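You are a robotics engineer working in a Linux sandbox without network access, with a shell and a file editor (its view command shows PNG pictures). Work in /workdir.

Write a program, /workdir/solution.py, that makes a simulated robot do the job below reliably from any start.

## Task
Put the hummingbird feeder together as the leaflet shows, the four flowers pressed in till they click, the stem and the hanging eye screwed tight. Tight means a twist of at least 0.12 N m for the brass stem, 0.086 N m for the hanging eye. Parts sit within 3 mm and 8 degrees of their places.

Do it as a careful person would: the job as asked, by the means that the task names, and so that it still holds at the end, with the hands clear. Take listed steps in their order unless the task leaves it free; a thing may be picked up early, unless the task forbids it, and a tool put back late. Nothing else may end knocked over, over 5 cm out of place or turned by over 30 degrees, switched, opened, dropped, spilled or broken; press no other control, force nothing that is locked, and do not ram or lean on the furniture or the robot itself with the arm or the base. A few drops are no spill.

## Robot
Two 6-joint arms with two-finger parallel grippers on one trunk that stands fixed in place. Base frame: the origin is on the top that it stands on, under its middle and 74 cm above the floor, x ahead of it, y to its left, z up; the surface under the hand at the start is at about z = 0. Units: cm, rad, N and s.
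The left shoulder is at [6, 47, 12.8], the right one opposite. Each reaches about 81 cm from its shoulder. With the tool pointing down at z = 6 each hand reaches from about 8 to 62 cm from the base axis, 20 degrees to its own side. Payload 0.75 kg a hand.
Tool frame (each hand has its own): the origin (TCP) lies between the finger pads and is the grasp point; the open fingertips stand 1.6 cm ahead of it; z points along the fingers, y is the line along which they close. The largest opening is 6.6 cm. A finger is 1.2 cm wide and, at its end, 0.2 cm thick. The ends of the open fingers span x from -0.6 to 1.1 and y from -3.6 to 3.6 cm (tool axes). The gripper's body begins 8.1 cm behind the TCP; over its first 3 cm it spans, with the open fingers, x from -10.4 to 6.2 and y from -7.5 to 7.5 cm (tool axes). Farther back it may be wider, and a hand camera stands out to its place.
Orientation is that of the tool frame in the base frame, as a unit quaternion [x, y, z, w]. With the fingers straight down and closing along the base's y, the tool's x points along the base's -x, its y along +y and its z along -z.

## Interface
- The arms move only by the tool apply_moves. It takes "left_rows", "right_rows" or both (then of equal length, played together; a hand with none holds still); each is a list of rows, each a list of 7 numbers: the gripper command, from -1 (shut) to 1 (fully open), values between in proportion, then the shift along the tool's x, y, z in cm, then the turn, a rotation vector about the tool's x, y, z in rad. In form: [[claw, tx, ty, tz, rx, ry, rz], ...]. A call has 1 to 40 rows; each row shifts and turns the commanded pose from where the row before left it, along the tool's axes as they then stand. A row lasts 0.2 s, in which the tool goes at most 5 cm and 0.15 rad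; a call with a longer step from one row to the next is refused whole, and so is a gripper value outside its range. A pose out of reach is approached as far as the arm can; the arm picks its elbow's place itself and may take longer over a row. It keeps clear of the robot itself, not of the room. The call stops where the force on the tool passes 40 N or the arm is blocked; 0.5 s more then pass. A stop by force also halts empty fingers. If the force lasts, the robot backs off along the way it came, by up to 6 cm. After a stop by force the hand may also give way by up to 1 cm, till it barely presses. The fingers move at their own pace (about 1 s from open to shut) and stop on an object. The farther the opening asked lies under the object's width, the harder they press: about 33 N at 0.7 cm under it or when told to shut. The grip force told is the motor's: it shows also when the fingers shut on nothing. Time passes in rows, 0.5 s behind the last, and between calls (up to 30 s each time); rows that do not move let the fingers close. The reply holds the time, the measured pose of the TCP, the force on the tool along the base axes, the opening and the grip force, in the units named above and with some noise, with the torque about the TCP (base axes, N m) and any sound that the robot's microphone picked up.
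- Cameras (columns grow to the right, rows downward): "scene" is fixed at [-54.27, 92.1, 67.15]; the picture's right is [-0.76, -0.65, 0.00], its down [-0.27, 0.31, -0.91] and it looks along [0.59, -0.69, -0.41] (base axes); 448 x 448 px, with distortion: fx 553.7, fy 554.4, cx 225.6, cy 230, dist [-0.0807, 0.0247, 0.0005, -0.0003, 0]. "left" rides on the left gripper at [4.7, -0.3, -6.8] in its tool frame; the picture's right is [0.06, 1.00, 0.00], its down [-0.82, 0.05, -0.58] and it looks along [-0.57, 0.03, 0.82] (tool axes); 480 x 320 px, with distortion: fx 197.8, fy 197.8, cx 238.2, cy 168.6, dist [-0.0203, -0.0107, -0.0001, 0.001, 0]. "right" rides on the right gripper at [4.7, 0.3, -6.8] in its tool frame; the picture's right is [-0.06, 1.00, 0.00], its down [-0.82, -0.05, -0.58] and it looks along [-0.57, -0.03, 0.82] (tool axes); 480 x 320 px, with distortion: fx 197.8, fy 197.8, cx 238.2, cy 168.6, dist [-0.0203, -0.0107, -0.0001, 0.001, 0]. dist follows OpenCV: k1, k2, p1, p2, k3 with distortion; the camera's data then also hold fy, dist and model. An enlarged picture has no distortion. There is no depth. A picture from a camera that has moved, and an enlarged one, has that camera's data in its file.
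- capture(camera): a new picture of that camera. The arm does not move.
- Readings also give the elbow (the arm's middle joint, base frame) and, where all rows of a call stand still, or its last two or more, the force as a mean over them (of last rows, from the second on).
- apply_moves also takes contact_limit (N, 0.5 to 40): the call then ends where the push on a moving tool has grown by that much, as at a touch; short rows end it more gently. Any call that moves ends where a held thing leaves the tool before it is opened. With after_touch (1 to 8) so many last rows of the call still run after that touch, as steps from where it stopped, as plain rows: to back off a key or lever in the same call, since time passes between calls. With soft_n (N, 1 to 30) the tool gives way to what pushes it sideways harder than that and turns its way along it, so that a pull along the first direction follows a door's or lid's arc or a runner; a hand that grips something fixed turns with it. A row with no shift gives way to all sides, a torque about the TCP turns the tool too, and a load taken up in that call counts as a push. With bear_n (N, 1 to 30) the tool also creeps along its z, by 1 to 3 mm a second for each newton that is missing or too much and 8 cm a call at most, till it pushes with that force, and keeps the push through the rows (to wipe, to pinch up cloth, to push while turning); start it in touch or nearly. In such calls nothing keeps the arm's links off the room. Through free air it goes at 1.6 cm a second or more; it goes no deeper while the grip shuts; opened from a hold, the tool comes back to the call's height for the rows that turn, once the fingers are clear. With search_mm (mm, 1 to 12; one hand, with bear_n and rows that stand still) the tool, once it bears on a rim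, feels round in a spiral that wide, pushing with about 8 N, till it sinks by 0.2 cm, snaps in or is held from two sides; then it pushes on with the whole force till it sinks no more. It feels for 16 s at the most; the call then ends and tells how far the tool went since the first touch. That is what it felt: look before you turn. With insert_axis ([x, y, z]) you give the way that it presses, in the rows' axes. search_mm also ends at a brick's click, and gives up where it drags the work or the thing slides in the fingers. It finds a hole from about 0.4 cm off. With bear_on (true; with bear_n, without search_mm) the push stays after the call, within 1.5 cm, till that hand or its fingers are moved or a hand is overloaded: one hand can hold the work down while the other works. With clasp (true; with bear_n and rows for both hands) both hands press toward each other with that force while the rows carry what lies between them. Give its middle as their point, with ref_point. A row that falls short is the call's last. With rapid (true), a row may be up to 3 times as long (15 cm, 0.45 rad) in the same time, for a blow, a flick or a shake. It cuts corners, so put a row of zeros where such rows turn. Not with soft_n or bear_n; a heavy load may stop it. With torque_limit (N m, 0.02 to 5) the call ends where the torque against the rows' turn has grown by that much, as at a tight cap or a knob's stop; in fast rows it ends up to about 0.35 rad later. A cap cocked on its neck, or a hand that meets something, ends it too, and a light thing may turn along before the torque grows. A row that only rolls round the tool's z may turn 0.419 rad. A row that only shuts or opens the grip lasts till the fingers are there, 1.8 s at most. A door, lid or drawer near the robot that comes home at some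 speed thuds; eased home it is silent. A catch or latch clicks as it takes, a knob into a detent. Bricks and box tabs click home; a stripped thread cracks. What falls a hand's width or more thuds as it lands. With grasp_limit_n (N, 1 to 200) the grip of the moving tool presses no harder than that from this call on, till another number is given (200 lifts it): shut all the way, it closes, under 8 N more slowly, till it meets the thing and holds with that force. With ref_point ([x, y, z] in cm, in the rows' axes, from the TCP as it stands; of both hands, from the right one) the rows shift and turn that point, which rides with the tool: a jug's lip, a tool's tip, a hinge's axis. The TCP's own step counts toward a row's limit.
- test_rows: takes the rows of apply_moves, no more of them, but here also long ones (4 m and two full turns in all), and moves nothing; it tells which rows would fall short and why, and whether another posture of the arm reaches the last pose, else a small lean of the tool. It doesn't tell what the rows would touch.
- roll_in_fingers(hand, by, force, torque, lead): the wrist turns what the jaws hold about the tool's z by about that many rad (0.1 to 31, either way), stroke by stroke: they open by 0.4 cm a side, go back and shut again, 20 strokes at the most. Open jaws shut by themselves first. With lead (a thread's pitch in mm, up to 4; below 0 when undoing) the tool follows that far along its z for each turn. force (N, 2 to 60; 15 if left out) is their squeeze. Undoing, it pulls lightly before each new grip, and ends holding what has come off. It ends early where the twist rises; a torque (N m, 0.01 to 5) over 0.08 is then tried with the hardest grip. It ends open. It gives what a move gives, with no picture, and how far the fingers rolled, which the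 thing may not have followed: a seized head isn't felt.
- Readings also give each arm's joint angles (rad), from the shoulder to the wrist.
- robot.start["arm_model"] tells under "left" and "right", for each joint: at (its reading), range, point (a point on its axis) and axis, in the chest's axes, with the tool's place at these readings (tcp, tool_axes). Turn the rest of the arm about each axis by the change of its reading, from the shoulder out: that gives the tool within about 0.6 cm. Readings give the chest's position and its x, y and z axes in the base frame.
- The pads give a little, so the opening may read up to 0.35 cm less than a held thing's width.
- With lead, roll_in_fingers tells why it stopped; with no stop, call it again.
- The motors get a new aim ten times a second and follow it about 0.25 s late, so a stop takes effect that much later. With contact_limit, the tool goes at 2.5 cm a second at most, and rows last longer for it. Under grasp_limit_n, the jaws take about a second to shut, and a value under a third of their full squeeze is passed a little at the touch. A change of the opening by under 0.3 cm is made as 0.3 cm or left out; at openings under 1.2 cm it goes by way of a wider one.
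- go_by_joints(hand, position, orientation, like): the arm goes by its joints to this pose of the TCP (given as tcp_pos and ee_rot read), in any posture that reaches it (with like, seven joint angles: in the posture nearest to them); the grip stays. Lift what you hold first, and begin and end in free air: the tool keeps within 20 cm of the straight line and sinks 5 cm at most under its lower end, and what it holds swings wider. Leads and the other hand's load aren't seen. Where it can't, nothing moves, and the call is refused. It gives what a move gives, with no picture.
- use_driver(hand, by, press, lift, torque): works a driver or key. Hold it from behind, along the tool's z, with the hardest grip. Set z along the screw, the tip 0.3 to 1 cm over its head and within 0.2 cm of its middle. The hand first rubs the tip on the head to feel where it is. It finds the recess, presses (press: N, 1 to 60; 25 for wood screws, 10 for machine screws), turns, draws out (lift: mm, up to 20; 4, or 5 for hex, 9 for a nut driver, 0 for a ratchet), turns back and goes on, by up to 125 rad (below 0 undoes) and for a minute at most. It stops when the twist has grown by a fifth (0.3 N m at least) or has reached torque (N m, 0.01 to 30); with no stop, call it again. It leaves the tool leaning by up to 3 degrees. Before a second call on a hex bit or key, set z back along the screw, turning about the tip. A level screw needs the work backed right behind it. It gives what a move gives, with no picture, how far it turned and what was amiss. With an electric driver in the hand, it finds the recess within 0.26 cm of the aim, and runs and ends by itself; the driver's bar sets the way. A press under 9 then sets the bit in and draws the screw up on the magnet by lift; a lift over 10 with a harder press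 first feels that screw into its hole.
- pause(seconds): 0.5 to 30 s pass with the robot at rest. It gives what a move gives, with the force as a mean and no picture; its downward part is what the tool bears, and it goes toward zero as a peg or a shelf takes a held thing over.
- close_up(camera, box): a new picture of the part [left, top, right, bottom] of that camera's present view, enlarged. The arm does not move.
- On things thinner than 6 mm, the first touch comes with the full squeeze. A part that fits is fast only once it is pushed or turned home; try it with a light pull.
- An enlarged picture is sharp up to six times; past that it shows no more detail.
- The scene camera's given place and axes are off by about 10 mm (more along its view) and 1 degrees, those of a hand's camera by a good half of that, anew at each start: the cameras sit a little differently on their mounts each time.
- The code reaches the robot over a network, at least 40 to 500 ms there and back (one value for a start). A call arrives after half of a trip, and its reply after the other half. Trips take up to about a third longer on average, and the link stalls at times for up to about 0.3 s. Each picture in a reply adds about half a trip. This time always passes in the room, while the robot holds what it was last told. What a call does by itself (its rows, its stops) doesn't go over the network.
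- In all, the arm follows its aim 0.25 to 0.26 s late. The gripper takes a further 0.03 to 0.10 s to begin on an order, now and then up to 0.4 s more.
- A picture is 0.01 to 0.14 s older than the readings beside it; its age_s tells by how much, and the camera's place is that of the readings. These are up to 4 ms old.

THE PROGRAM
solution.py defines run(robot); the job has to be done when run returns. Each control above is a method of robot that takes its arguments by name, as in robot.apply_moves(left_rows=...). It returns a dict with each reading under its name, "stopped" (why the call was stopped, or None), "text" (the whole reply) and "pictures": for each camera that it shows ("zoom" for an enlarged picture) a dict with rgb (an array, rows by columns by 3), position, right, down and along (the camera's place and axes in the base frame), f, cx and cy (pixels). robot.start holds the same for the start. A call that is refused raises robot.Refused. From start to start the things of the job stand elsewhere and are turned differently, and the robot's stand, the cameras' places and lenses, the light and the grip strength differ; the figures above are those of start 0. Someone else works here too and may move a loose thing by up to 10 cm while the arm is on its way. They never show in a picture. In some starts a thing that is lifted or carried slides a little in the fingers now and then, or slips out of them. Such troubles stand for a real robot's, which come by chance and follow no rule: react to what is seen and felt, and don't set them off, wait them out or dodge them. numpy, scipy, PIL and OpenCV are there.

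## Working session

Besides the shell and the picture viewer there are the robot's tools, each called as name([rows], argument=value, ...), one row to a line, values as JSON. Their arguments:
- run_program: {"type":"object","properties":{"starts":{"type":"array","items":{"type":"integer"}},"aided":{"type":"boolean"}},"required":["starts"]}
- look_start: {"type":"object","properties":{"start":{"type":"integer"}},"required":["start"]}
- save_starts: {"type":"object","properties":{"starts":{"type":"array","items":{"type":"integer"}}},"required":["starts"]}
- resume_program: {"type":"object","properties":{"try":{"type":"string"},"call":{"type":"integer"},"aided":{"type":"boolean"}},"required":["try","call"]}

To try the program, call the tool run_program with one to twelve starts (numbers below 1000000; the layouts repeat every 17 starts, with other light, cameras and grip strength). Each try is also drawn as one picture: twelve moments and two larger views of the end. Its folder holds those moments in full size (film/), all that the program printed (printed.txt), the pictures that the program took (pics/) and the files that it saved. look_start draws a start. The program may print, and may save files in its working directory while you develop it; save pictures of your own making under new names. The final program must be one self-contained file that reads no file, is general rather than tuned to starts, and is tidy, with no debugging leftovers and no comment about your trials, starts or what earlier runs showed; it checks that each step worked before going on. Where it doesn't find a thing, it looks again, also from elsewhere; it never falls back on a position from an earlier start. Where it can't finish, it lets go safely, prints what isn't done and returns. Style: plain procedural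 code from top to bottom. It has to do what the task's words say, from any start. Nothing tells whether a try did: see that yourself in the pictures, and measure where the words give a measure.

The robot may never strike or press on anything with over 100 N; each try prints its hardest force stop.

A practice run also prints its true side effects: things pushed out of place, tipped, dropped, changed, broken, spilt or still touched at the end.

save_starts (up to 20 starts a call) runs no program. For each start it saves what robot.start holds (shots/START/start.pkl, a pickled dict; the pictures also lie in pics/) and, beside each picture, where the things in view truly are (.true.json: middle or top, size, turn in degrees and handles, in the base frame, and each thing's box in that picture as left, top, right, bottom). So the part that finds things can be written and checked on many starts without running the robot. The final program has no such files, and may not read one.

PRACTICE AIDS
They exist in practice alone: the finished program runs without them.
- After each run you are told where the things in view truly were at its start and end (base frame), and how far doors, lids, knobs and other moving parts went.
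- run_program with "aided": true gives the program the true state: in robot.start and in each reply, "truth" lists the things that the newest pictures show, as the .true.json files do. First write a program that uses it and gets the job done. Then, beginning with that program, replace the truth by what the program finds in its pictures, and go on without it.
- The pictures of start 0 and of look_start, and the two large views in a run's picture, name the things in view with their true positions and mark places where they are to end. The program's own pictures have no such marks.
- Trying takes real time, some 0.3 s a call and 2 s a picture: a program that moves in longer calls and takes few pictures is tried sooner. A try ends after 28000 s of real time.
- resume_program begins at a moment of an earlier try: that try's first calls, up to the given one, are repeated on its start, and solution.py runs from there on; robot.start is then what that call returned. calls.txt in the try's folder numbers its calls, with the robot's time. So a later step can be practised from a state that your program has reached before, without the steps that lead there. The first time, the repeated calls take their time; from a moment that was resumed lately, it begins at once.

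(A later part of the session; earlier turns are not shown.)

```bash
cd /workdir; cat src/g_finding.py src/h_room.py
```

```text
# ---------------------------------------------------------------- finding things

PLAN_CELL = 0.25
PLAN = np.stack(np.meshgrid(np.arange(-20, 66, PLAN_CELL), np.arange(-62, 62, PLAN_CELL), indexing="ij"), axis=-1)
BLOCK = np.array([5.0, 10.5, 1.6])  # half width, half length, height
SOCKETS = np.array([[-2.6, y] for y in (-7.5, -2.5, 2.5, 7.5)])
# How far each part's axis may be tipped when it lies at rest.
PROPPED = 1.5
REST_TILTS = {"dish": [0], "cover": [0], "flower": [0, np.pi, 0.92, PROPPED], "stem": [0, 1.66], "moat": [0, np.pi, 1.47],
              "eye": [0, 1.81, PROPPED]}
LIKELY, CERTAIN = 0.8, 1.2  # scores of recognise
NEEDED = {"cover": 1, "dish": 1, "moat": 1, "stem": 1, "flower": 4, "eye": 1}


def plan_cells(points):
    cells = np.round((points[..., :2] - PLAN[0, 0]) / PLAN_CELL).astype(int)
    return tuple(np.moveaxis(np.clip(cells, 0, np.subtract(PLAN.shape[:2], 1)), -1, 0))


def blurred(image, width):
    return cv2.GaussianBlur(np.float32(image), (0, 0), width / PLAN_CELL)


def plan_view(views, floors=0.0):
    """The tints of the table from straight above, as the median of the views; those of wood where none sees it."""
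    points = np.dstack([PLAN, np.full(PLAN.shape[:2], 1.2) + floors]).reshape(-1, 3)
    layers = []
    for view in views:
        pixels = project(view, points)
        seen = in_sight(view, points, pixels) & (unit(points - camera(view)[0])[:, 2] < -0.45)
        layer = cv2.remap(np.float32(np.dstack(against_wood(view))), np.float32(pixels.reshape(PLAN.shape)), None, cv2.INTER_LINEAR)
        layers.append(np.where(seen.reshape(*PLAN.shape[:2], 1), layer, np.inf))
    count = np.isfinite(layers).sum(axis=0)
    middle = np.take_along_axis(np.sort(layers, axis=0), np.array([np.maximum(count - 1, 0) // 2, count // 2]), axis=0)
    return np.moveaxis(np.where(count > 0, middle.mean(axis=0), 0), -1, 0), count[..., 0]


def shade(plan):
    """How much darker than their surroundings the spots of the plan are."""
    return cv2.medianBlur(np.uint8(np.clip(plan[2] * 50 + 180, 0, 255)), 25) / 50 - 3.6 - plan[2]


def filled_hull(mask):
    """The convex hull of a mask's largest patch."""
    borders = cv2.findContours(np.uint8(mask), cv2.RETR_EXTERNAL, cv2.CHAIN_APPROX_SIMPLE)[0]
    hull = np.zeros(mask.shape, np.uint8)
    if borders:
        cv2.fillConvexPoly(hull, cv2.convexHull(max(borders, key=cv2.contourArea)), 1)
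    return hull > 0


def grown(mask, by):
    return distance_transform_edt(~mask, sampling=PLAN_CELL) <= by


def find_table(plan, count):
    """The open table top, and the heights of what stands fixed there: walls, the robot's feet and the leaflet."""
    maps = surfaces(*plan)
    bases = np.min([np.linalg.norm(PLAN - spot[:2], axis=2) for spot in state["shoulder"].values()], axis=0)
    pole = np.linalg.norm(np.maximum(abs(PLAN + [10, 0]) - [10, 0], 0), axis=2)
    feet = np.select([abs(PLAN[..., 1]) > 57, pole < 2.5, pole < 5, bases < 7, bases < 10.5], [90, 60, 11, 18, 2.5])
    top = filled_hull(~grown((maps["wood"] < 0) | (count == 0), 0.5))
    rim = grown(~top | (PLAN[..., 0] > PLAN[-2, 0, 0]), 1.5)
    paper = grown(~grown((maps["pale"] < 0) | (plan[2] < -0.6), 0.3), 0.8) & top & (PLAN[..., 0] > 20)
    patches = cv2.connectedComponents(np.uint8(paper))[1]
    leaflet = filled_hull(np.isin(patches, patches[paper & rim]))
    depth = np.cumsum(grown(leaflet, 0.5), axis=0) * PLAN_CELL
    return ~grown(~top | (feet > 0) | (depth > 0), 0.5), np.maximum(np.minimum(2.1 * depth, 28), feet)


def find_block(plan):
    """The pose of the drying block, by its row of sockets and its outline."""
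    dark = np.minimum(blurred(shade(plan), 0.25) - blurred(abs(shade(plan)), 1.2), 0.3) * state["table"]
    edges = np.minimum(np.hypot(*np.gradient(blurred(plan[2], 0.2))), 0.1)
    rim = np.vstack([np.linspace(-BLOCK[:2], BLOCK[:2] * way, 20) for way in ([1, -1], [-1, 1])])
    spots, best = PLAN[dark > 0.05], (-np.inf, None)
    for rot in about(2, np.arange(0, 2 * np.pi, 0.02)):
        middles = spots - rot[:2, :2] @ SOCKETS[1]
        score = dark[plan_cells(middles[:, None] + SOCKETS @ rot[:2, :2].T)].sum(axis=1)
        score += 5 * edges[plan_cells(middles[:, None] + np.vstack([rim, -rim]) @ rot[:2, :2].T)].mean(axis=1)
        if score.max() > best[0]:
            best = score.max(), (np.append(middles[score.argmax()], 0), rot)
    return best[1]


def on_block(points, margin=0.0):
    pos, rot = state["block"]
    return np.all(abs((points[..., :2] - pos[:2]) @ rot[:2, :2]) < BLOCK[:2] + margin, axis=-1)


def likely_spots(plan, kind):
    """Where on the table the plan has this kind of part's colour, the best first."""
    maps = surfaces(*plan)
    match = np.clip(maps[COLOUR[kind]] / 0.1 + 0.5, 0, 1)
    if COLOUR[kind] == "brass":
        match = np.maximum(match, np.clip(shade(plan) / 0.4 - 0.4, 0, 1)) * (np.maximum(maps["green"], maps["red"]) < 0)
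    match = blurred(match * state["table"], 0.55 * RADIUS[kind])
    size = 2 * int(RADIUS[kind] / PLAN_CELL) + 1
    peaks = (match == cv2.dilate(match, np.ones((size, size)))) & (match > 0.2)
    return [np.append(spot, 0) for spot in PLAN[peaks][np.argsort(-match[peaks])]]


def resting(kind, spot, rot, floor):
    """The pose of a part turned by rot that lies on a floor with its middle over spot."""
    middle = rot @ UP * LENGTH[kind] / 2
    return np.append(spot[:2] - middle[:2], floor - (skin(kind) @ rot[2]).min()), rot


def floor_map(spots=PLAN, margin=0.0):
    """The height of what a part on each spot lies on: the table, the block or the cover's plate."""
    floors = BLOCK[2] * on_block(spots, margin)
    for part in state["parts"]:
        if part["kind"] == "cover" and "held" not in part:
            distance = np.linalg.norm(spots[..., :2] - part["pose"][0][:2], axis=-1)
            floors = np.where((distance > 1.5) & (distance < 8 + margin), part["pose"][0][2] + PORTS[0, 2], floors)
    return floors


def floors_at(spot):
    """The heights of what a part near this spot may lie on."""
    return sorted({float(floor_map(spot, margin)) for margin in (-1.5, 1.0)})


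def recognise(kind, spot, views, within):
    """Score and pose of the way of lying near a spot that explains the pictures best."""
    found = []
    for floor in floors_at(spot):
        for tilt in REST_TILTS[kind]:
            level = abs(np.sin(tilt)) < 0.1
            rots = about(2, np.arange(0, 0.1 if level else 2 * np.pi, 0.2)) @ about(0, tilt)
            poses = [resting(kind, spot, rot, floor) for rot in rots]
            if level or kind == "flower" or tilt == PROPPED:
                step = 0.2 if level else 0.42 if kind == "flower" else 0.8
                poses = [each for pose in poses for each in spun(pose, kind, step)]
            give = (0.25, [0.03, 0.03, 0.2]) if level else (0.6, 0.2)
            pose, share = locate(single(kind), poses, views, within, [1, 1, give[0]], give[1])
            match = np.mean([search(single(kind), [pose], view, 0)[0][0] for view in views])
            found.append((share + match - min(3 * (tipped(pose) - tilt) ** 2, 0.15), pose))
            if found[-1][0] > CERTAIN and level:
                return found[-1]
    return max(found, key=lambda each: each[0])


def best_views(views, spot, radius, count):
    """The views that show a spot whole and from nearest by."""
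    points = circle(radius, 1.5, 12) + spot
    worth = [in_sight(view, points, project(view, points)).mean() ** 4 / np.linalg.norm(spot - camera(view)[0]) for view in views]
    return [views[i] for i in np.argsort(worth)[::-1][:count]]


def centre(part):
    return middle_of(single(part["kind"]), part["pose"])


def part_points(part):
    return placed(skin(part["kind"]), compose(tool_pose(part["hand"]), part["held"]) if "held" in part else part["pose"])


def surroundings(part, margin):
    return np.vstack([part_points(part)[::5] + way for way in circle(margin, 0, 6)])


def grounded(kind, pose):
    """A pose as it was seen, set down on what the part lies on."""
    lowest = placed(skin(kind), pose)[:, 2].min()
    return shifted(pose, UP * min((floor - lowest for floor in floors_at(middle_of(single(kind), pose))), key=abs))


def unclaimed(spot, parts):
    """Whether none of these parts stands on a spot."""
    return all(np.linalg.norm((centre(part) - spot)[:2]) > min(RADIUS[part["kind"]], 3) + 0.6 for part in parts)


def spot_parts(kind, views, plan, others):
    """The parts of a kind that the views show, apart from the others, the surest first."""
    found = []
    for spot in [spot for spot in likely_spots(plan, kind) if unclaimed(spot, others)][:7]:
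        score, pose = recognise(kind, spot, best_views(views, spot, RADIUS[kind] + 1, 4), 1.5 + 0.1 * RADIUS[kind])
        found.append({"kind": kind, "pose": grounded(kind, pose), "score": score})
        if sum(part["score"] > 1.0 for part in found) >= NEEDED[kind]:
            break
    found.sort(key=lambda part: -part["score"])
    return [part for i, part in enumerate(found) if part["score"] > LIKELY - 0.2 and unclaimed(centre(part), found[:i])]


def take_stock(views):
    """Note the table, the block and all parts."""
    plan, count = plan_view(views)
    state["table"], state["fixtures"] = find_table(plan, count)
    state["block"], state["parts"] = find_block(plan), []
    for kind, needed in NEEDED.items():
        state["parts"] += spot_parts(kind, views, plan, state["parts"])[:needed]


# ---------------------------------------------------------------- room to move

GAP_STEPS = np.array([0, 0.25, 0.5, 0.75, 1.0, 1.5, 2.0, 3.0, 4.0])
PEGS = np.array([[2.8, -4, 2.6], [2.8, 4, 2.6]])
# The gripper's rail, body, bracket and camera: opposite corners in the tool frame.
HAND_BOXES = [((-2.2, -7.5, -10), (2.2, 7.5, -7.6)), ((-4.2, -2.8, -22), (2.2, 2.8, -8)),
              ((-11.3, -2.5, -13.5), (-4, 2.5, -9)), ((2, -1, -9.4), (6.3, 1, -7.3))]
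ELBOW_ROOM = 50.5  # how far to the side an elbow may go


def arm_points(hand, q, width, load=None):
    """Points of the hand, its load and the forearm's underside at joint readings q, and the gap each needs."""
    boxes = [np.stack(np.meshgrid(*[np.linspace(a, b, int((b - a) / 1.8) + 2) for a, b in zip(*box)]), axis=-1) for box in HAND_BOXES]
    points = np.vstack([*finger_points(width), *[box.reshape(-1, 3) for box in boxes]])
    if load:
        points = np.vstack([points, placed(skin(load["kind"])[::11], load["held"])])
    pos, rot, elbow = forward(hand, np.nan_to_num(q) + state["errors"][hand][:6])
    wrist = pos - WRIST_TO_TCP * rot[..., 2]
    forearm = np.linspace(wrist, elbow, 15, axis=-2) - 3 * UP
    need = np.concatenate([np.interp(points[:, 2], [-7, 1.55], [1.3, 0.3]), np.full(15, 2.5)])
    return np.concatenate([points @ np.swapaxes(rot, -1, -2) + pos[..., None, :], forearm], axis=-2), need


def height_map(skip=None):
    """How high the fixtures, the block's pegs and all parts but one stand on the table."""
    heights = state["fixtures"].copy()
    clouds = [part_points(part) for part in state["parts"] if part is not skip and "held" not in part]
    points = np.vstack(clouds + [placed(circle(0.3, 0) + peg, state["block"]) for peg in PEGS])
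    np.maximum.at(heights, plan_cells(points), points[:, 2])
    return np.float32(np.where(heights > 0, heights, -10))


def obstacles(hand=None, skip=None):
    """For each spot of the table the greatest height within each of GAP_STEPS, and, for a hand, the other arm."""
    heights, sizes = height_map(skip), 2 * np.round(GAP_STEPS[1:] / PLAN_CELL).astype(int) + 1
    relief = np.dstack([cv2.dilate(heights, cv2.getStructuringElement(cv2.MORPH_ELLIPSE, (size, size))) for size in sizes])
    other = OTHER.get(hand)
    return relief, other and KDTree(arm_points(other, joints(other), opening(other), load_of(other))[0])


def gaps(around, points):
    """How far these points are from the obstacles around and from the block."""
    relief, other_arm = around
    gap = np.hypot(np.maximum(points[..., 2:] - relief[plan_cells(points)], 0), GAP_STEPS[:-1]).min(axis=-1)
    gap = np.minimum(gap, np.linalg.norm(np.maximum(abs(placed(points, inverse(state["block"]))) - BLOCK, 0), axis=-1))
    if other_arm:
        gap = np.minimum(gap, other_arm.query(points, distance_upper_bound=4.5)[0] - 0.5)
    return np.maximum(gap, 1e-3)


def strain(hand, q):
    """How near postures come to the joints' ends and to full stretch; infinite where they cannot be had."""
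    q = np.nan_to_num(q)
    room = np.maximum(np.minimum(q - JOINT_LOW, JOINT_HIGH - q), 1e-3)
    cost = ((0.12 / room) ** 2).sum(axis=-1) + (0.4 / np.maximum(q[..., 2] - UPPER_ARM_BEND, 1e-3)) ** 2
    return np.where((cost < 12) & (abs(forward(hand, q)[2][..., 1]) < ELBOW_ROOM), cost, np.inf)


def effort(hand, pos, rot, width, around):
    """The cost of each of these tool poses, by strain and by lack of room; infinite where there is none.
    After a setback the costs are stirred, so that what has failed is not tried in just the same way again."""
    q = joints_for(hand, pos, rot)
    cost = strain(hand, q) + min(state["setbacks"], 2) * np.random.default_rng(state["setbacks"]).random(len(q))
    able = np.isfinite(cost)
    if able.any():
        points, need = arm_points(hand, q[able], width)
        tight = need / gaps(around, points)
        free = (tight.max(axis=1) < 1.4) & (points[..., 2] > 0.6 * need).all(axis=1)
        cost[able] += np.where(free, 2 * tight.max(axis=1) ** 2 + 0.03 * (tight ** 4).sum(axis=1), np.inf)
    return cost


def cheapest(hand, pos, rot, width, extra=0.0, skip=None):
    cost = effort(hand, pos, rot, width, obstacles(hand, skip)) + extra
    if not np.isfinite(cost.min()):
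        raise Trouble("the %s hand finds no room" % hand)
    return pos[cost.argmin()], rot[cost.argmin()]


def lifted(hand, pose, by):
    """A pose that much higher, leaning in or out as far as the arm needs to get there with ease."""
    pos, leans = pose[0] + max(by, 0) * UP, np.arange(-10, 11) * 0.08 * (by > 0)
    rots = turn(np.outer(leans, heading(joints_for(hand, *pose)[0] + np.pi / 2))) @ pose[1]
    return pos, rots[np.argmin(strain(hand, joints_for(hand, pos, rots)) + 10 * abs(leans) + (leans != 0))]


def load_of(hand):
    return next((part for part in state["parts"] if "held" in part and part["hand"] == hand), None)


def travel(hand, goal):
    """Go up, across and down to a pose; with a load, no higher than it takes to clear everything."""
    start, around, ways = tool_pose(hand), obstacles(hand), []
    for detour in (False, True):
        for height in range(3, 34, 3):
            ends = [lifted(hand, pose, height - pose[0][2]) for pose in (start, goal)]
            stops = [joints_for(hand, *pose) for pose in ends]
            if detour:
                stops.insert(1, joints_for(hand, *survey_pose(hand, 28, 20, height, -0.8, 0, 0)))
            if np.isnan(stops).any():
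                continue
            route = np.vstack([sweep(hand, a, b) for a, b in zip(stops, stops[1:])])
            points, need = arm_points(hand, route, opening(hand), load_of(hand))
            room = min((np.minimum(gaps(around, points), points[..., 2]) - need).min(), 1.5)
            if abs(forward(hand, route)[2][:, 1]).max() < ELBOW_ROOM + 1:
                ways.append((room - 0.01 * abs(height - (0 if load_of(hand) else 14)) - 0.3 * detour, ends, route))
    room, ends, route = max(ways, key=lambda way: way[0], default=(-9, None, None))
    if room < -1:
        raise Trouble("the %s arm finds no way" % hand)
    if ends[0][0][2] > start[0][2] + 0.5:
        go(hand, ends[0])
    follow(hand, route)
    if ends[1][0][2] > goal[0][2] + 0.5:
        go(hand, goal)


def park_pose(hand):
    return survey_pose(hand, 33, 38, 25, 0, 0, 0)


def park(hand):
    if np.linalg.norm(tool_pose(hand)[0] - park_pose(hand)[0]) > 5:
        travel(hand, park_pose(hand))


def land(hand, goal, point, clear, limit=11, step=0.6, below=0.0):
    """From clear cm above, bring a point of the tool down on its goal; False if it meets something first."""
    go(hand, raised(hand, goal, clear))
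    settle(hand, goal, point)
    return sink(hand, point, placed(point, goal)[2] - below, limit, step)


def ease(hand):
    """Take the push off what the hand rests on."""
    for _ in range(3):
        if push(hand) > 6:
            bear(hand, 2)


def press(hand, force):
    """Build up a downward push of about this many N on what the hand rests on."""
    for _ in range(9):
        if push(hand) < force - 1.5:
            bear(hand, force)
```

```bash
cd /workdir; cat src/i_handling.py src/z_run.py src/dev.py
```

```text
# ---------------------------------------------------------------- picking up and putting down

# Where a part is gripped along its axis, how deep between the fingers, its width there, the opening to come with
# and that for tight spots, the greatest squeeze, and by how much the fingers may be out of line with its axis.
Grip = namedtuple("Grip", "along depth width wide narrow squeeze skew")
GRIPS = {"dish": Grip(3.6, 1.2, 1.75, 4.4, 3.0, 200, 0.46), "cover": Grip(2.2, 0.8, 3.4, 5.6, 4.6, 200, 0.31),
         "flower": Grip(1.8, 0.5, 2.7, 4.8, 3.8, 200, 0.48), "stem": Grip(6.6, 1.2, 1.3, 4.0, 2.4, 200, 0.08),
         "moat": Grip(1.6, 0.9, 5.33, 6.6, 6.2, 15, 0.31), "eye": Grip(0.9, 0.55, 1.8, 4.0, 2.8, 200, 0.08)}
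TILTS = np.array([-0.66, -0.55, -0.45, -0.3, -0.15, 0, 0.15, 0.3, 0.45, 0.6, 0.75, 0.87])
YAWS = np.arange(24) * np.pi / 12
TIP, PAD = np.array([0.3, 0, 1.55]), np.array([0.3, 0, 0])
RIGHTS_ITSELF = 0.36  # a part let go at less than this tilt comes to stand
WORK_REACH = 54.0


def grip_poses(kind, pose, yaw, tilt):
    """Tool poses that grip a part, with the fingertips clear of what it lies on."""
    rot = tilted(yaw, tilt)
    along = 4.5 if kind == "stem" and tipped(pose) > 0.5 else GRIPS[kind].along
    tip = placed(along * UP, pose) + GRIPS[kind].depth * rot[..., 2]
    tip[..., 2] = np.maximum(tip[..., 2], placed(skin(kind), pose)[:, 2].min() + 0.3 + 0.55 * abs(np.sin(tilt)))
    return tip - rot @ TIP, rot


def best_grip(kind, pose, around, hovering=None):
    """The grip that holds a part ready for its seat, or else one to set it down in a better way."""
    axis = pose[1][:, 2]
    if 0.25 < tipped(pose) < 2.9:
        yaws = bearing(axis) + np.array([0, np.pi])
    else:
        yaws = bearing(pose[1][:, 0]) + np.pi / 8 * np.array([-1, 1, 7, 9]) if kind == "eye" else YAWS
    yaws, tilts = (each.ravel() for each in np.meshgrid(yaws, TILTS))
    skew = wrapped(np.arctan2(heading(yaws) @ axis, axis[2]) + tilts)
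    righting = np.clip(skew, TILTS[0], TILTS[-1])
    left = abs(skew - righting)
    gains = left < (1.75 if tipped(pose) > 2.5 else RIGHTS_ITSELF)
    pos, rot = grip_poses(kind, pose, yaws, tilts)
    grips = []
    for hand in HANDS:
        ready = (abs(skew) <= GRIPS[kind].skew) & (reach_of(hand, state["site"]) < WORK_REACH)
        extra = np.where(ready, 8 * skew ** 2, np.where(gains, 8 + 4 * left, 18) + tilts ** 2)
        extra += 0.3 * np.sin(yaws - bearing(pose[0] - state["shoulder"][hand])) ** 2
        if hand == hovering:
            extra += 0.7 * np.linalg.norm(turn_between(tool_pose(hand)[1], rot), axis=1) - 1.5
        for width, risk in ((GRIPS[kind].wide, 0), (GRIPS[kind].narrow, 2)):
            cost = effort(hand, pos, rot, width, around) + extra + risk
            best = cost.argmin()
            grips.append({"cost": cost[best], "hand": hand, "yaw": yaws[best], "tilt": tilts[best], "opening": width,
                          "ready": ready[best], "putting tilt": np.where(gains, righting, tilts)[best]})
    return min(grips, key=lambda grip: grip["cost"])


def grip_cost(part):
    return best_grip(part["kind"], part["pose"], obstacles(skip=part))["cost"]


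def identify(hand, part):
    """Look down at a part and note how it lies."""
    views = look(hand, surroundings(part, 2.0))
    score, pose = recognise(part["kind"], centre(part), views[:1], 2.6)
    if score < LIKELY:
        raise Trouble("the %s is not where it was" % part["kind"])
    part["pose"] = grounded(part["kind"], pose)


def sight_standing(views, part):
    """Where these pictures show a part that is not held and whose pose is nearly known."""
    poses = spun(part["pose"], part["kind"], 0.15) if tipped(part["pose"]) < 0.25 else [part["pose"]]
    pose, share = locate(single(part["kind"]), poses, views[:1], 0.8, [0.5, 0.5, 0.2], [0.03, 0.03, 0.1])
    if share < 0.3:
        raise Trouble("the %s is not where it was" % part["kind"])
    return pose


def gripped(part):
    return abs(opening(part["hand"]) - GRIPS[part["kind"]].width) < 0.6


def sight_held(view, part):
    """Note how a part sits in the fingers, where it may have slid, swung or spun; returns its pose."""
    kind, tool = part["kind"], tool_pose(part["hand"])
    swings = [(TIP - rot @ TIP, rot) for rot in about(1, np.arange(-8, 9) * 0.04)]
    poses = [compose(tool, compose(swing, part["held"])) for swing in swings]
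    poses += [compose(tool, shifted(part["held"], slide * UP)) for slide in (-0.5, 0.5, 1.0)]
    poses += spun(compose(tool, part["held"]), kind, 0.15)
    pose, share = locate(single(kind), poses, [view], 0.7, [0.3, 0.15, 0.2], [0.04, 0.06, 0.15], tool[1])
    if share < 0.3 or not gripped(part):
        raise Trouble("the %s does not sit in the fingers as it should" % kind)
    part["held"] = compose(inverse(tool), pose)
    return pose


def look_from_above(hand, part, grip_pose):
    park(OTHER[hand])
    set_claw(hand, GRIPS[part["kind"]].wide)
    travel(hand, lifted(hand, grip_pose, part_points(part)[:, 2].max() + 3.5 - placed(TIP, grip_pose)[2]))
    identify(hand, part)


def best_push(part, hands):
    """The hand, and its poses at both ends, for the push that best brings a part into the open."""
    around, points, options = obstacles(skip=part), part_points(part)[::5], []
    middle = np.append(placed(GRIPS[part["kind"]].along * UP, part["pose"])[:2], points[:, 2].min() + 0.6)
    for yaw in YAWS:
        way, rots = heading(yaw), tilted(yaw + np.arange(4) * np.pi / 2, 0.0)
        room = [min(gaps(around, points + by * way).min(), 2.5) for by in (2, 3, 4)]
        tips = np.linspace(middle + (((points - middle) @ way).min() - 1.2) * way, middle + 3 * way, 4)
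        for hand in hands:
            cost = sum(effort(hand, tip - rots @ TIP, rots, 0, around) for tip in tips) / 4 + [0.5, 0, 0.5, 0] - sum(room)
            rot = rots[cost.argmin()]
            options.append((cost.min(), hand, (tips[0] - rot @ TIP, rot), (tips[-1] - rot @ TIP, rot)))
    cost, *best = min(options, key=lambda option: option[0])
    if not np.isfinite(cost):
        raise Trouble("no hand can get at the %s" % part["kind"])
    return best


def nudge(part):
    """Push a part that is too hemmed in for a grip into the open, with shut fingers."""
    hand, start, _ = best_push(part, HANDS)
    look_from_above(hand, part, (centre(part) - start[1] @ TIP, start[1]))
    if np.isfinite(grip_cost(part)):
        return
    _, start, end = best_push(part, [hand])
    set_claw(hand, 0)
    travel(hand, lifted(hand, start, 3))
    land(hand, start, TIP, 2.0, step=0.3)
    go(hand, end, 0.5)
    withdraw(hand)
    part["pose"] = shifted(part["pose"], 4 * unit(end[0] - start[0]))


def hover(part):
    """Bring a hand above a part, set for the best grip on it as the close view shows it; returns that grip."""
    kind, hand, looked_from = part["kind"], None, None
    for _ in range(7):
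        grip = best_grip(kind, part["pose"], obstacles(skip=part), hand)
        goal = grip_poses(kind, part["pose"], grip["yaw"], grip["tilt"])
        if not np.isfinite(grip["cost"]):
            nudge(part)
            hand = None
        elif grip["hand"] == hand and np.linalg.norm(placed(-5 * UP, goal) - placed(-5 * UP, looked_from)) < 2 \
                and np.linalg.norm(turn_between(goal[1], looked_from[1])) < 0.4:
            return grip
        else:
            hand, looked_from = grip["hand"], goal
            look_from_above(hand, part, goal)
    raise Trouble("the pictures disagree on how the %s lies" % kind)


def take(part):
    """Pick up a part; returns the hand and whether it holds the part ready for its seat."""
    kind, grip = part["kind"], hover(part)
    hand = grip["hand"]
    go(hand, raised(hand, grip_poses(kind, part["pose"], grip["yaw"], grip["tilt"]), 2.5))
    seen = sight_standing(look(hand, surroundings(part, 0.5)), part)
    goal = grip_poses(kind, seen, grip["yaw"], grip["tilt"])
    if grip["opening"] != GRIPS[kind].wide:
        set_claw(hand, grip["opening"])
    settle(hand, goal, TIP, 0.1)
    if not sink(hand, TIP, placed(TIP, goal)[2], 11, 0.5) and placed(TIP, tool_pose(hand))[2] > placed(TIP, goal)[2] + 0.5:
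        raise Trouble("the fingers came down on something beside the %s" % kind)
    ease(hand)
    set_claw(hand, 0, grasp_limit_n=GRIPS[kind].squeeze)
    if abs(opening(hand) - GRIPS[kind].width) > 0.6:
        raise Trouble("the fingers missed the %s" % kind)
    held = compose(inverse(tool_pose(hand)), seen)
    part.update({"hand": hand, "held": shifted(held, [0, -placed(GRIPS[kind].along * UP, held)[1], 0]),
                 "putting tilt": grip["putting tilt"]})
    go(hand, lifted(hand, tool_pose(hand), 4))
    sight_held(look(hand, surroundings(part, 0.5))[0], part)
    return hand, grip["ready"] and abs(skew_of(part)) < GRIPS[kind].skew + 0.1


def skew_of(part):
    """The tilt of the tool at which the held part is upright."""
    axis = part["held"][1][:, 2]
    return np.arctan2(-axis[0], -axis[2])


def let_go(hand, part):
    """Open the fingers and draw them back from a part that has been set down."""
    ease(hand)
    part["pose"] = compose(tool_pose(hand), part.pop("held"))
    set_claw(hand, GRIPS[part["kind"]].wide)
    withdraw(hand)


def withdraw(hand):
    pos, rot = tool_pose(hand)
    go(hand, lifted(hand, (pos - 4 * abs(rot[2, 0]) * rot[:, 2], rot), 4))


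def lying_after(kind, pose):
    """How a part comes to rest when it is let go in this pose."""
    tilts = [tilt for tilt in REST_TILTS[kind] if 0 < tilt < 3]
    tilt = np.pi if tipped(pose) > 2.5 else tilts[0] if tilts and tipped(pose) > RIGHTS_ITSELF else 0
    rot = about(2, bearing(pose[1][:, 2]) + np.pi / 2) @ about(0, tilt) if tilt else about(2, bearing(pose[1][:, 0]))
    return resting(kind, middle_of(single(kind), pose), rot, 0)


def put_down(hand, part, spots):
    """Set the held part down on the best of these spots, turned so that it is easy to take again."""
    kind, (foot, held_rot), around = part["kind"], part["held"], obstacles(hand)
    tilt = skew_of(part) if abs(skew_of(part) - part["putting tilt"]) < 0.35 else part["putting tilt"]
    options = []
    for rot in tilted(YAWS, np.clip(tilt, TILTS[0], TILTS[-1])):
        pos = spots + resting(kind, np.zeros(3), rot @ held_rot, 0)[0] - rot @ foot
        pos[:, 2] = np.maximum(pos[:, 2], 0.4 - (np.vstack(finger_points(GRIPS[kind].wide)) @ rot[2]).min())
        cost = effort(hand, pos, np.broadcast_to(rot, (len(pos), 3, 3)), GRIPS[kind].wide, around)
        cost += 0.03 * np.linalg.norm(pos - tool_pose(hand)[0], axis=1) + 0.002 * (reach_of(hand, spots) - 38) ** 2
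        if reach_of(hand, state["site"]) >= WORK_REACH:
            cost += np.maximum(reach_of(OTHER[hand], spots) - 52, 0)
        options += [(cost[i], (pos[i], rot)) for i in np.argsort(cost)[:4] if np.isfinite(cost[i])]
    if not options:
        raise Trouble("there is no room to set the %s down" % kind)
    if tipped(compose(options[0][1], part["held"])) > RIGHTS_ITSELF:
        options = [(cost + best_grip(kind, lying_after(kind, compose(goal, part["held"])), around)["cost"], goal)
                   for cost, goal in options]
    goal = min(options, key=lambda option: option[0])[1]
    travel(hand, lifted(hand, goal, 4))
    go(hand, raised(hand, goal, 2.0))
    settle(hand, goal, TIP, 0.3)
    sink(hand, TIP, placed(TIP, goal)[2] - 1.2, 9, 0.3)
    let_go(hand, part)
    part["pose"] = lying_after(kind, part["pose"])


def put_aside(hand, part):
    """Set the held part down on open table, away from where the feeder is built."""
    size = max(RADIUS[part["kind"]], LENGTH[part["kind"]] / 2)
    room = distance_transform_edt((height_map() < 0) & state["table"] & ~on_block(PLAN), sampling=PLAN_CELL)[::10, ::10]
    spots = np.pad(PLAN[::10, ::10], ((0, 0), (0, 0), (0, 1)))
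    room = np.minimum(room, np.linalg.norm(spots - state["site"], axis=2) - RADIUS["cover"])
    room[(reach_of(hand, spots) > 56) | (reach_of(hand, spots) < 20)] = 0
    put_down(hand, part, spots[room > max(min(room.max() - 2, size + 4), size + 1)])


def loose(kind):
    return [part for part in state["parts"] if part["kind"] == kind and "seat" not in part]


def fetch(kind):
    """Get a part of this kind into a hand, ready for its seat; it is turned over on the table as often as that takes."""
    if not loose(kind):
        raise Trouble("no %s is to be seen" % kind)
    part = min(loose(kind), key=grip_cost)
    for _ in range(6):
        hand, ready = take(part)
        if ready:
            return hand, part
        put_aside(hand, part)
    raise Trouble("the %s does not come to lie so that it can be fitted" % kind)


# ---------------------------------------------------------------- the job

STEPS = {"dish": set_dish, "cover": fit_cover, "flower": fit_flower, "stem": partial(fit_screw, "stem"), "moat": fit_moat,
         "eye": partial(fit_screw, "eye")}
MOST_SETBACKS = 12


def begin(robot):
    start = robot.start
    state.clear()
    state.update(robot=robot, reading=start, wood={}, tips={}, heard=[], parts=[], setbacks=0,
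                 errors={hand: np.zeros(12) for hand in HANDS}, claw=dict.fromkeys(HANDS, FULL_OPENING),
                 trail={hand: -JOG / 4 for hand in HANDS})
    state["shoulder"] = {hand: np.add(start["arm_model"][hand]["point"][1], start["chest position"]) for hand in HANDS}
    state["aim"] = {hand: read_pose(hand) for hand in HANDS}


def fly(hand, goal):
    follow(hand, sweep(hand, joints(hand), joints_for(hand, *goal)))


def survey():
    """Pictures of the whole table from both hands; after each setback they are taken from other places."""
    views, shift = [], 1.2 * (heading(0.0) - heading(2.4 * state["setbacks"]))
    for hand in HANDS:
        fly(hand, park_pose(hand))
    for hand in HANDS:
        for pose in SURVEY:
            fly(hand, shifted(survey_pose(hand, *pose), shift))
            views.append(capture(hand))
        fly(hand, park_pose(hand))
    return views


def free_hands():
    """Set down what the hands hold and take them out of the way."""
    for hand in HANDS:
        part = load_of(hand)
        if part and not gripped(part) and opening(hand) < 0.5:
            state["parts"] = [other for other in state["parts"] if other is not part]
        elif not part:
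            ease(hand)
            if opening(hand) > 0.5 > state["claw"][hand]:
                set_claw(hand, opening(hand) + 1.5)
        if tool_pose(hand)[0][2] < 22:
            withdraw(hand)
    for hand in HANDS:
        if load_of(hand):
            park(OTHER[hand])
            put_aside(hand, load_of(hand))
    for hand in sorted(HANDS, key=lambda hand: -tool_pose(hand)[0][2]):
        park(hand)
        set_claw(hand, FULL_OPENING)


def still_seated(part, views):
    views = best_views(views, centre(part), RADIUS[part["kind"]] + 1, 4)
    return locate(single(part["kind"]), spun(part["pose"], part["kind"], 0.2), views, 1.0, 0.4, [0.03, 0.03, 0.2])[1] > 0.35


def look_around():
    """Find the block, the feeder and the parts anew."""
    views = survey()
    plan = plan_view(views)[0]
    state["block"] = find_block(plan)
    covers = likely_spots(plan, "cover")
    if covers and fitted("cover"):
        state["parts"] = fitted()
        note_feeder((covers[0], state["feeder"][1]))
        sight_feeder(best_views(views, covers[0], RADIUS["cover"], 1), 4)
        state["parts"] = [part for part in fitted() if part.get("fast") or still_seated(part, views)]
    else:
        state["parts"] = []
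    for kind, needed in NEEDED.items():
        missing = needed - len(fitted(kind))
        if missing:
            state["parts"] += spot_parts(kind, views, plan_view(views, floor_map())[0], state["parts"])[:missing]


def undone():
    return [kind for kind in STEPS if sum(bool(part.get("fast")) for part in fitted(kind)) < NEEDED[kind]]


def run(robot):
    begin(robot)
    views = survey()
    calibrate(views)
    take_stock(views)
    in_order = True
    while undone() and state["setbacks"] < MOST_SETBACKS:
        try:
            if not in_order:
                free_hands()
                look_around()
            in_order = True
            STEPS[undone()[0]]()
        except (Trouble, robot.Refused) as trouble:
            print("Setback:", trouble)
            state["setbacks"] += 1
            in_order = False
    try:
        free_hands()
    except (Trouble, robot.Refused) as trouble:
        print("The hands are not clear:", trouble)
    print("Not done: " + ", ".join(undone()) if undone() else "The feeder is put together.")


# ================================================================ DEV ONLY
import pickle, time, traceback, copy, sys
np.set_printoptions(precision=2, suppress=True, linewidth=170)
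LOG = []; EVENTS = []; FIXED = {}
class Spy:
    def __init__(s, robot): s.r = robot; s.start = robot.start; s.Refused = robot.Refused; s.n = 0; s.truth = robot.start.get('truth')
    def __getattr__(s, name):
        def call(**kw):
            r = getattr(s.r, name)(**kw); s.n += 1
            if r.get('truth'): s.truth = r['truth']
            e = {k: v for k, v in r.items() if k not in ('pictures', 'text')}
            e['pictures'] = {c: dict(p, rgb=cv2.imencode('.jpg', p['rgb'][..., ::-1], [1, 97, cv2.IMWRITE_JPEG_SAMPLING_FACTOR, cv2.IMWRITE_JPEG_SAMPLING_FACTOR_444])[1]) for c, p in r.get('pictures', {}).items()}
            if e['pictures']: e['state'] = copy.deepcopy({k: state[k] for k in ('parts', 'feeder', 'site', 'claw', 'aim', 'trail', 'errors', 'block', 'setbacks') if k in state})
            heard = [l for l in r['text'].splitlines() if l.startswith('heard')]; e['heard'] = heard
            LOG.append((name, kw, e))
            if r.get('stopped'): say('stopped:', r['stopped'][:90])
            if heard: say(*heard)
            return r
        return call
DEPTH = [0]
def say(*a): print('%4d %5.0f %s' % (state['robot'].n, state['reading']['clock'], ' ' * DEPTH[0]), *a)
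def dev_truth(name, near=None):
    T = [t for t in (state['robot'].truth or []) if name in t['name'] and (name != 'feeder')]
    return sorted(T, key=lambda t: 0 if near is None else np.linalg.norm(t['centre'] - near))
def vs(kind, pose):
    c = middle_of(single(kind), pose); T = dev_truth(kind, c)
    return '%s %s t%.0f' % (kind, c, np.degrees(tipped(pose))) + (' | true t%d err %s' % (T[0]['tilt'], c - T[0]['centre']) if T else '')
LAST = {}
def trace(name, before=None, after=None):
    f = globals().get(name)
    if f is None: return
    def g(*a, **k):
        if before: say(name, before(*a, **k))
        DEPTH[0] += bool(before)
        try: r = f(*a, **k)
        finally: DEPTH[0] -= bool(before)
        LAST[name] = r
        if after:
            t = after(r, *a, **k)
            if t is not None: say(name + ':', t)
        if name in ('sight_held', 'sight_feeder', 'sight_standing', 'sight_across', 'aim'): EVENTS.append((state['robot'].n, name, copy.deepcopy(r), a[1]['kind'] if len(a) > 1 and isinstance(a[1], dict) else None))
        return r
    globals()[name] = g
def hand_state(h): return '%s tip %s push %.1f w %.2f' % (h[0].upper(), placed(TIP, tool_pose(h)), push(h), opening(h))
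for n in ('set_dish', 'fit_cover', 'set_flower', 'fit_screw', 'fit_moat', 'free_hands', 'look_around', 'tighten_stem', 'tighten_eye', 'hold_feeder', 'screw_down', 'press_flower'): trace(n, lambda *a: '=====')
for n in ('fit', 'locate', 'recognise', 'best_grip'): trace(n)
for n in ('take_stock', 'look_around'): trace(n, None, lambda r, *a: ' '.join('%s%.0f%s' % (p['kind'], np.degrees(tipped(p['pose'])), centre(p)[:2].round().astype(int)) for p in state['parts']))
trace('nudge', lambda p: p['kind']); trace('best_push', None, lambda r, *a: '%s %s %s' % (r[0], r[1][0], r[2][0]))
trace('choose_site', None, lambda r: r)
trace('take', lambda p: p['kind'], lambda r, p: '%s %s skew %.2f foot %s' % (hand_state(r[0]), r[1], skew_of(p), p['held'][0]))
trace('identify', None, lambda r, h, p: '%s %.2f %s  grip %s' % (h, LAST['recognise'][0], vs(p['kind'], LAST['recognise'][1]), {k: round(float(v), 2) for k, v in LAST['best_grip'].items() if k != 'hand'}))
trace('sight_across', None, lambda r, v, p: '%.2f %s' % (LAST['locate'][1], vs(p['kind'], r)))
trace('in_line', None, lambda r, p: r)
trace('sight_standing', None, lambda r, v, p: '%.2f %s' % (LAST['locate'][1], vs(p['kind'], r)))
trace('sight_held', None, lambda r, v, p: '%.2f %s  held %s ax %s' % (LAST['locate'][1], vs(p['kind'], r), p['held'][0], p['held'][1][:2, 2]))
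trace('sight_feeder', None, lambda r, v, *a: '%.2f %s lean %s' % (LAST['locate'][1], vs('cover', compose(r, (2.1 * UP, np.eye(3)))) if fitted('cover') else vs('dish', r), r[1][:2, 2]))
trace('put_down', lambda h, p, s: p['kind'], lambda r, h, p, s: vs(p['kind'], p['pose']))
trace('enter', lambda h, p, *a: p['kind'])
def aim_note(r, h, p, entry, viewer):
    tool = tool_pose(h); d = placed(p['held'][0], r) - placed(p['held'][0], tool); A = about(2, bearing(tool[1][:, 0])); t = ''
    T, F = dev_truth(p['kind'], placed(p['held'][0], tool)), dev_truth('cover' if fitted('cover') else 'dish')
    if T and F and p['kind'] != 'flower': t = 'true %s' % (np.append(np.subtract(F[0]['centre'], T[0]['centre'])[:2], entry[2] - T[0]['foot_top_z'][0]) @ A)
    elif T: t = 'true z %.2f' % (entry[2] - T[0]['foot_top_z'][0])
    return 'move %s %s' % (d @ A, t)
trace('aim', None, aim_note)
trace('sink', None, lambda r, h, pt, z, *a: '%s gap %.2f %s' % (r, placed(pt, tool_pose(h))[2] - z, hand_state(h)))
trace('bear', None, lambda r, h, f: '%.0f %s' % (f, hand_state(h)) if push(h) > 19 and opening(h) < 0.5 else None)
trace('roll', None, lambda r, h, a, *b, **k: None if a < 0 else 'q5 %.2f Mz %.2f %s other %.0f' % (joints(h)[5], state['reading'][h + '_moment'][2], hand_state(h), push(OTHER[h])))
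STEPS.update(dish=set_dish, cover=fit_cover, stem=partial(fit_screw, 'stem'), moat=fit_moat, eye=partial(fit_screw, 'eye'))
main_run = run
def run(robot):
    t0 = time.time()
    try:
        main_run(Spy(robot))
    except Exception:
        print(' > '.join('%s:%d' % (f.name, f.lineno) for f in traceback.extract_tb(sys.exc_info()[2]) if f.name != 'g'), repr(sys.exc_info()[1]))
    finally:
        st = {k: v for k, v in robot.start.items() if k != 'pictures'}
        pickle.dump(dict(start=st, log=LOG, events=EVENTS, fixed={k: state.get(k) for k in ('errors', 'wood', 'tips', 'table', 'fixtures', 'block')}), open('log.pkl', 'wb'))
        print('\n' * 3 + (' ' * 79 + '\n') * 40, 'calls', len(LOG), 'real', round(time.time() - t0), 'cpu', round(time.process_time()), 'clock', state['reading']['clock'])
```

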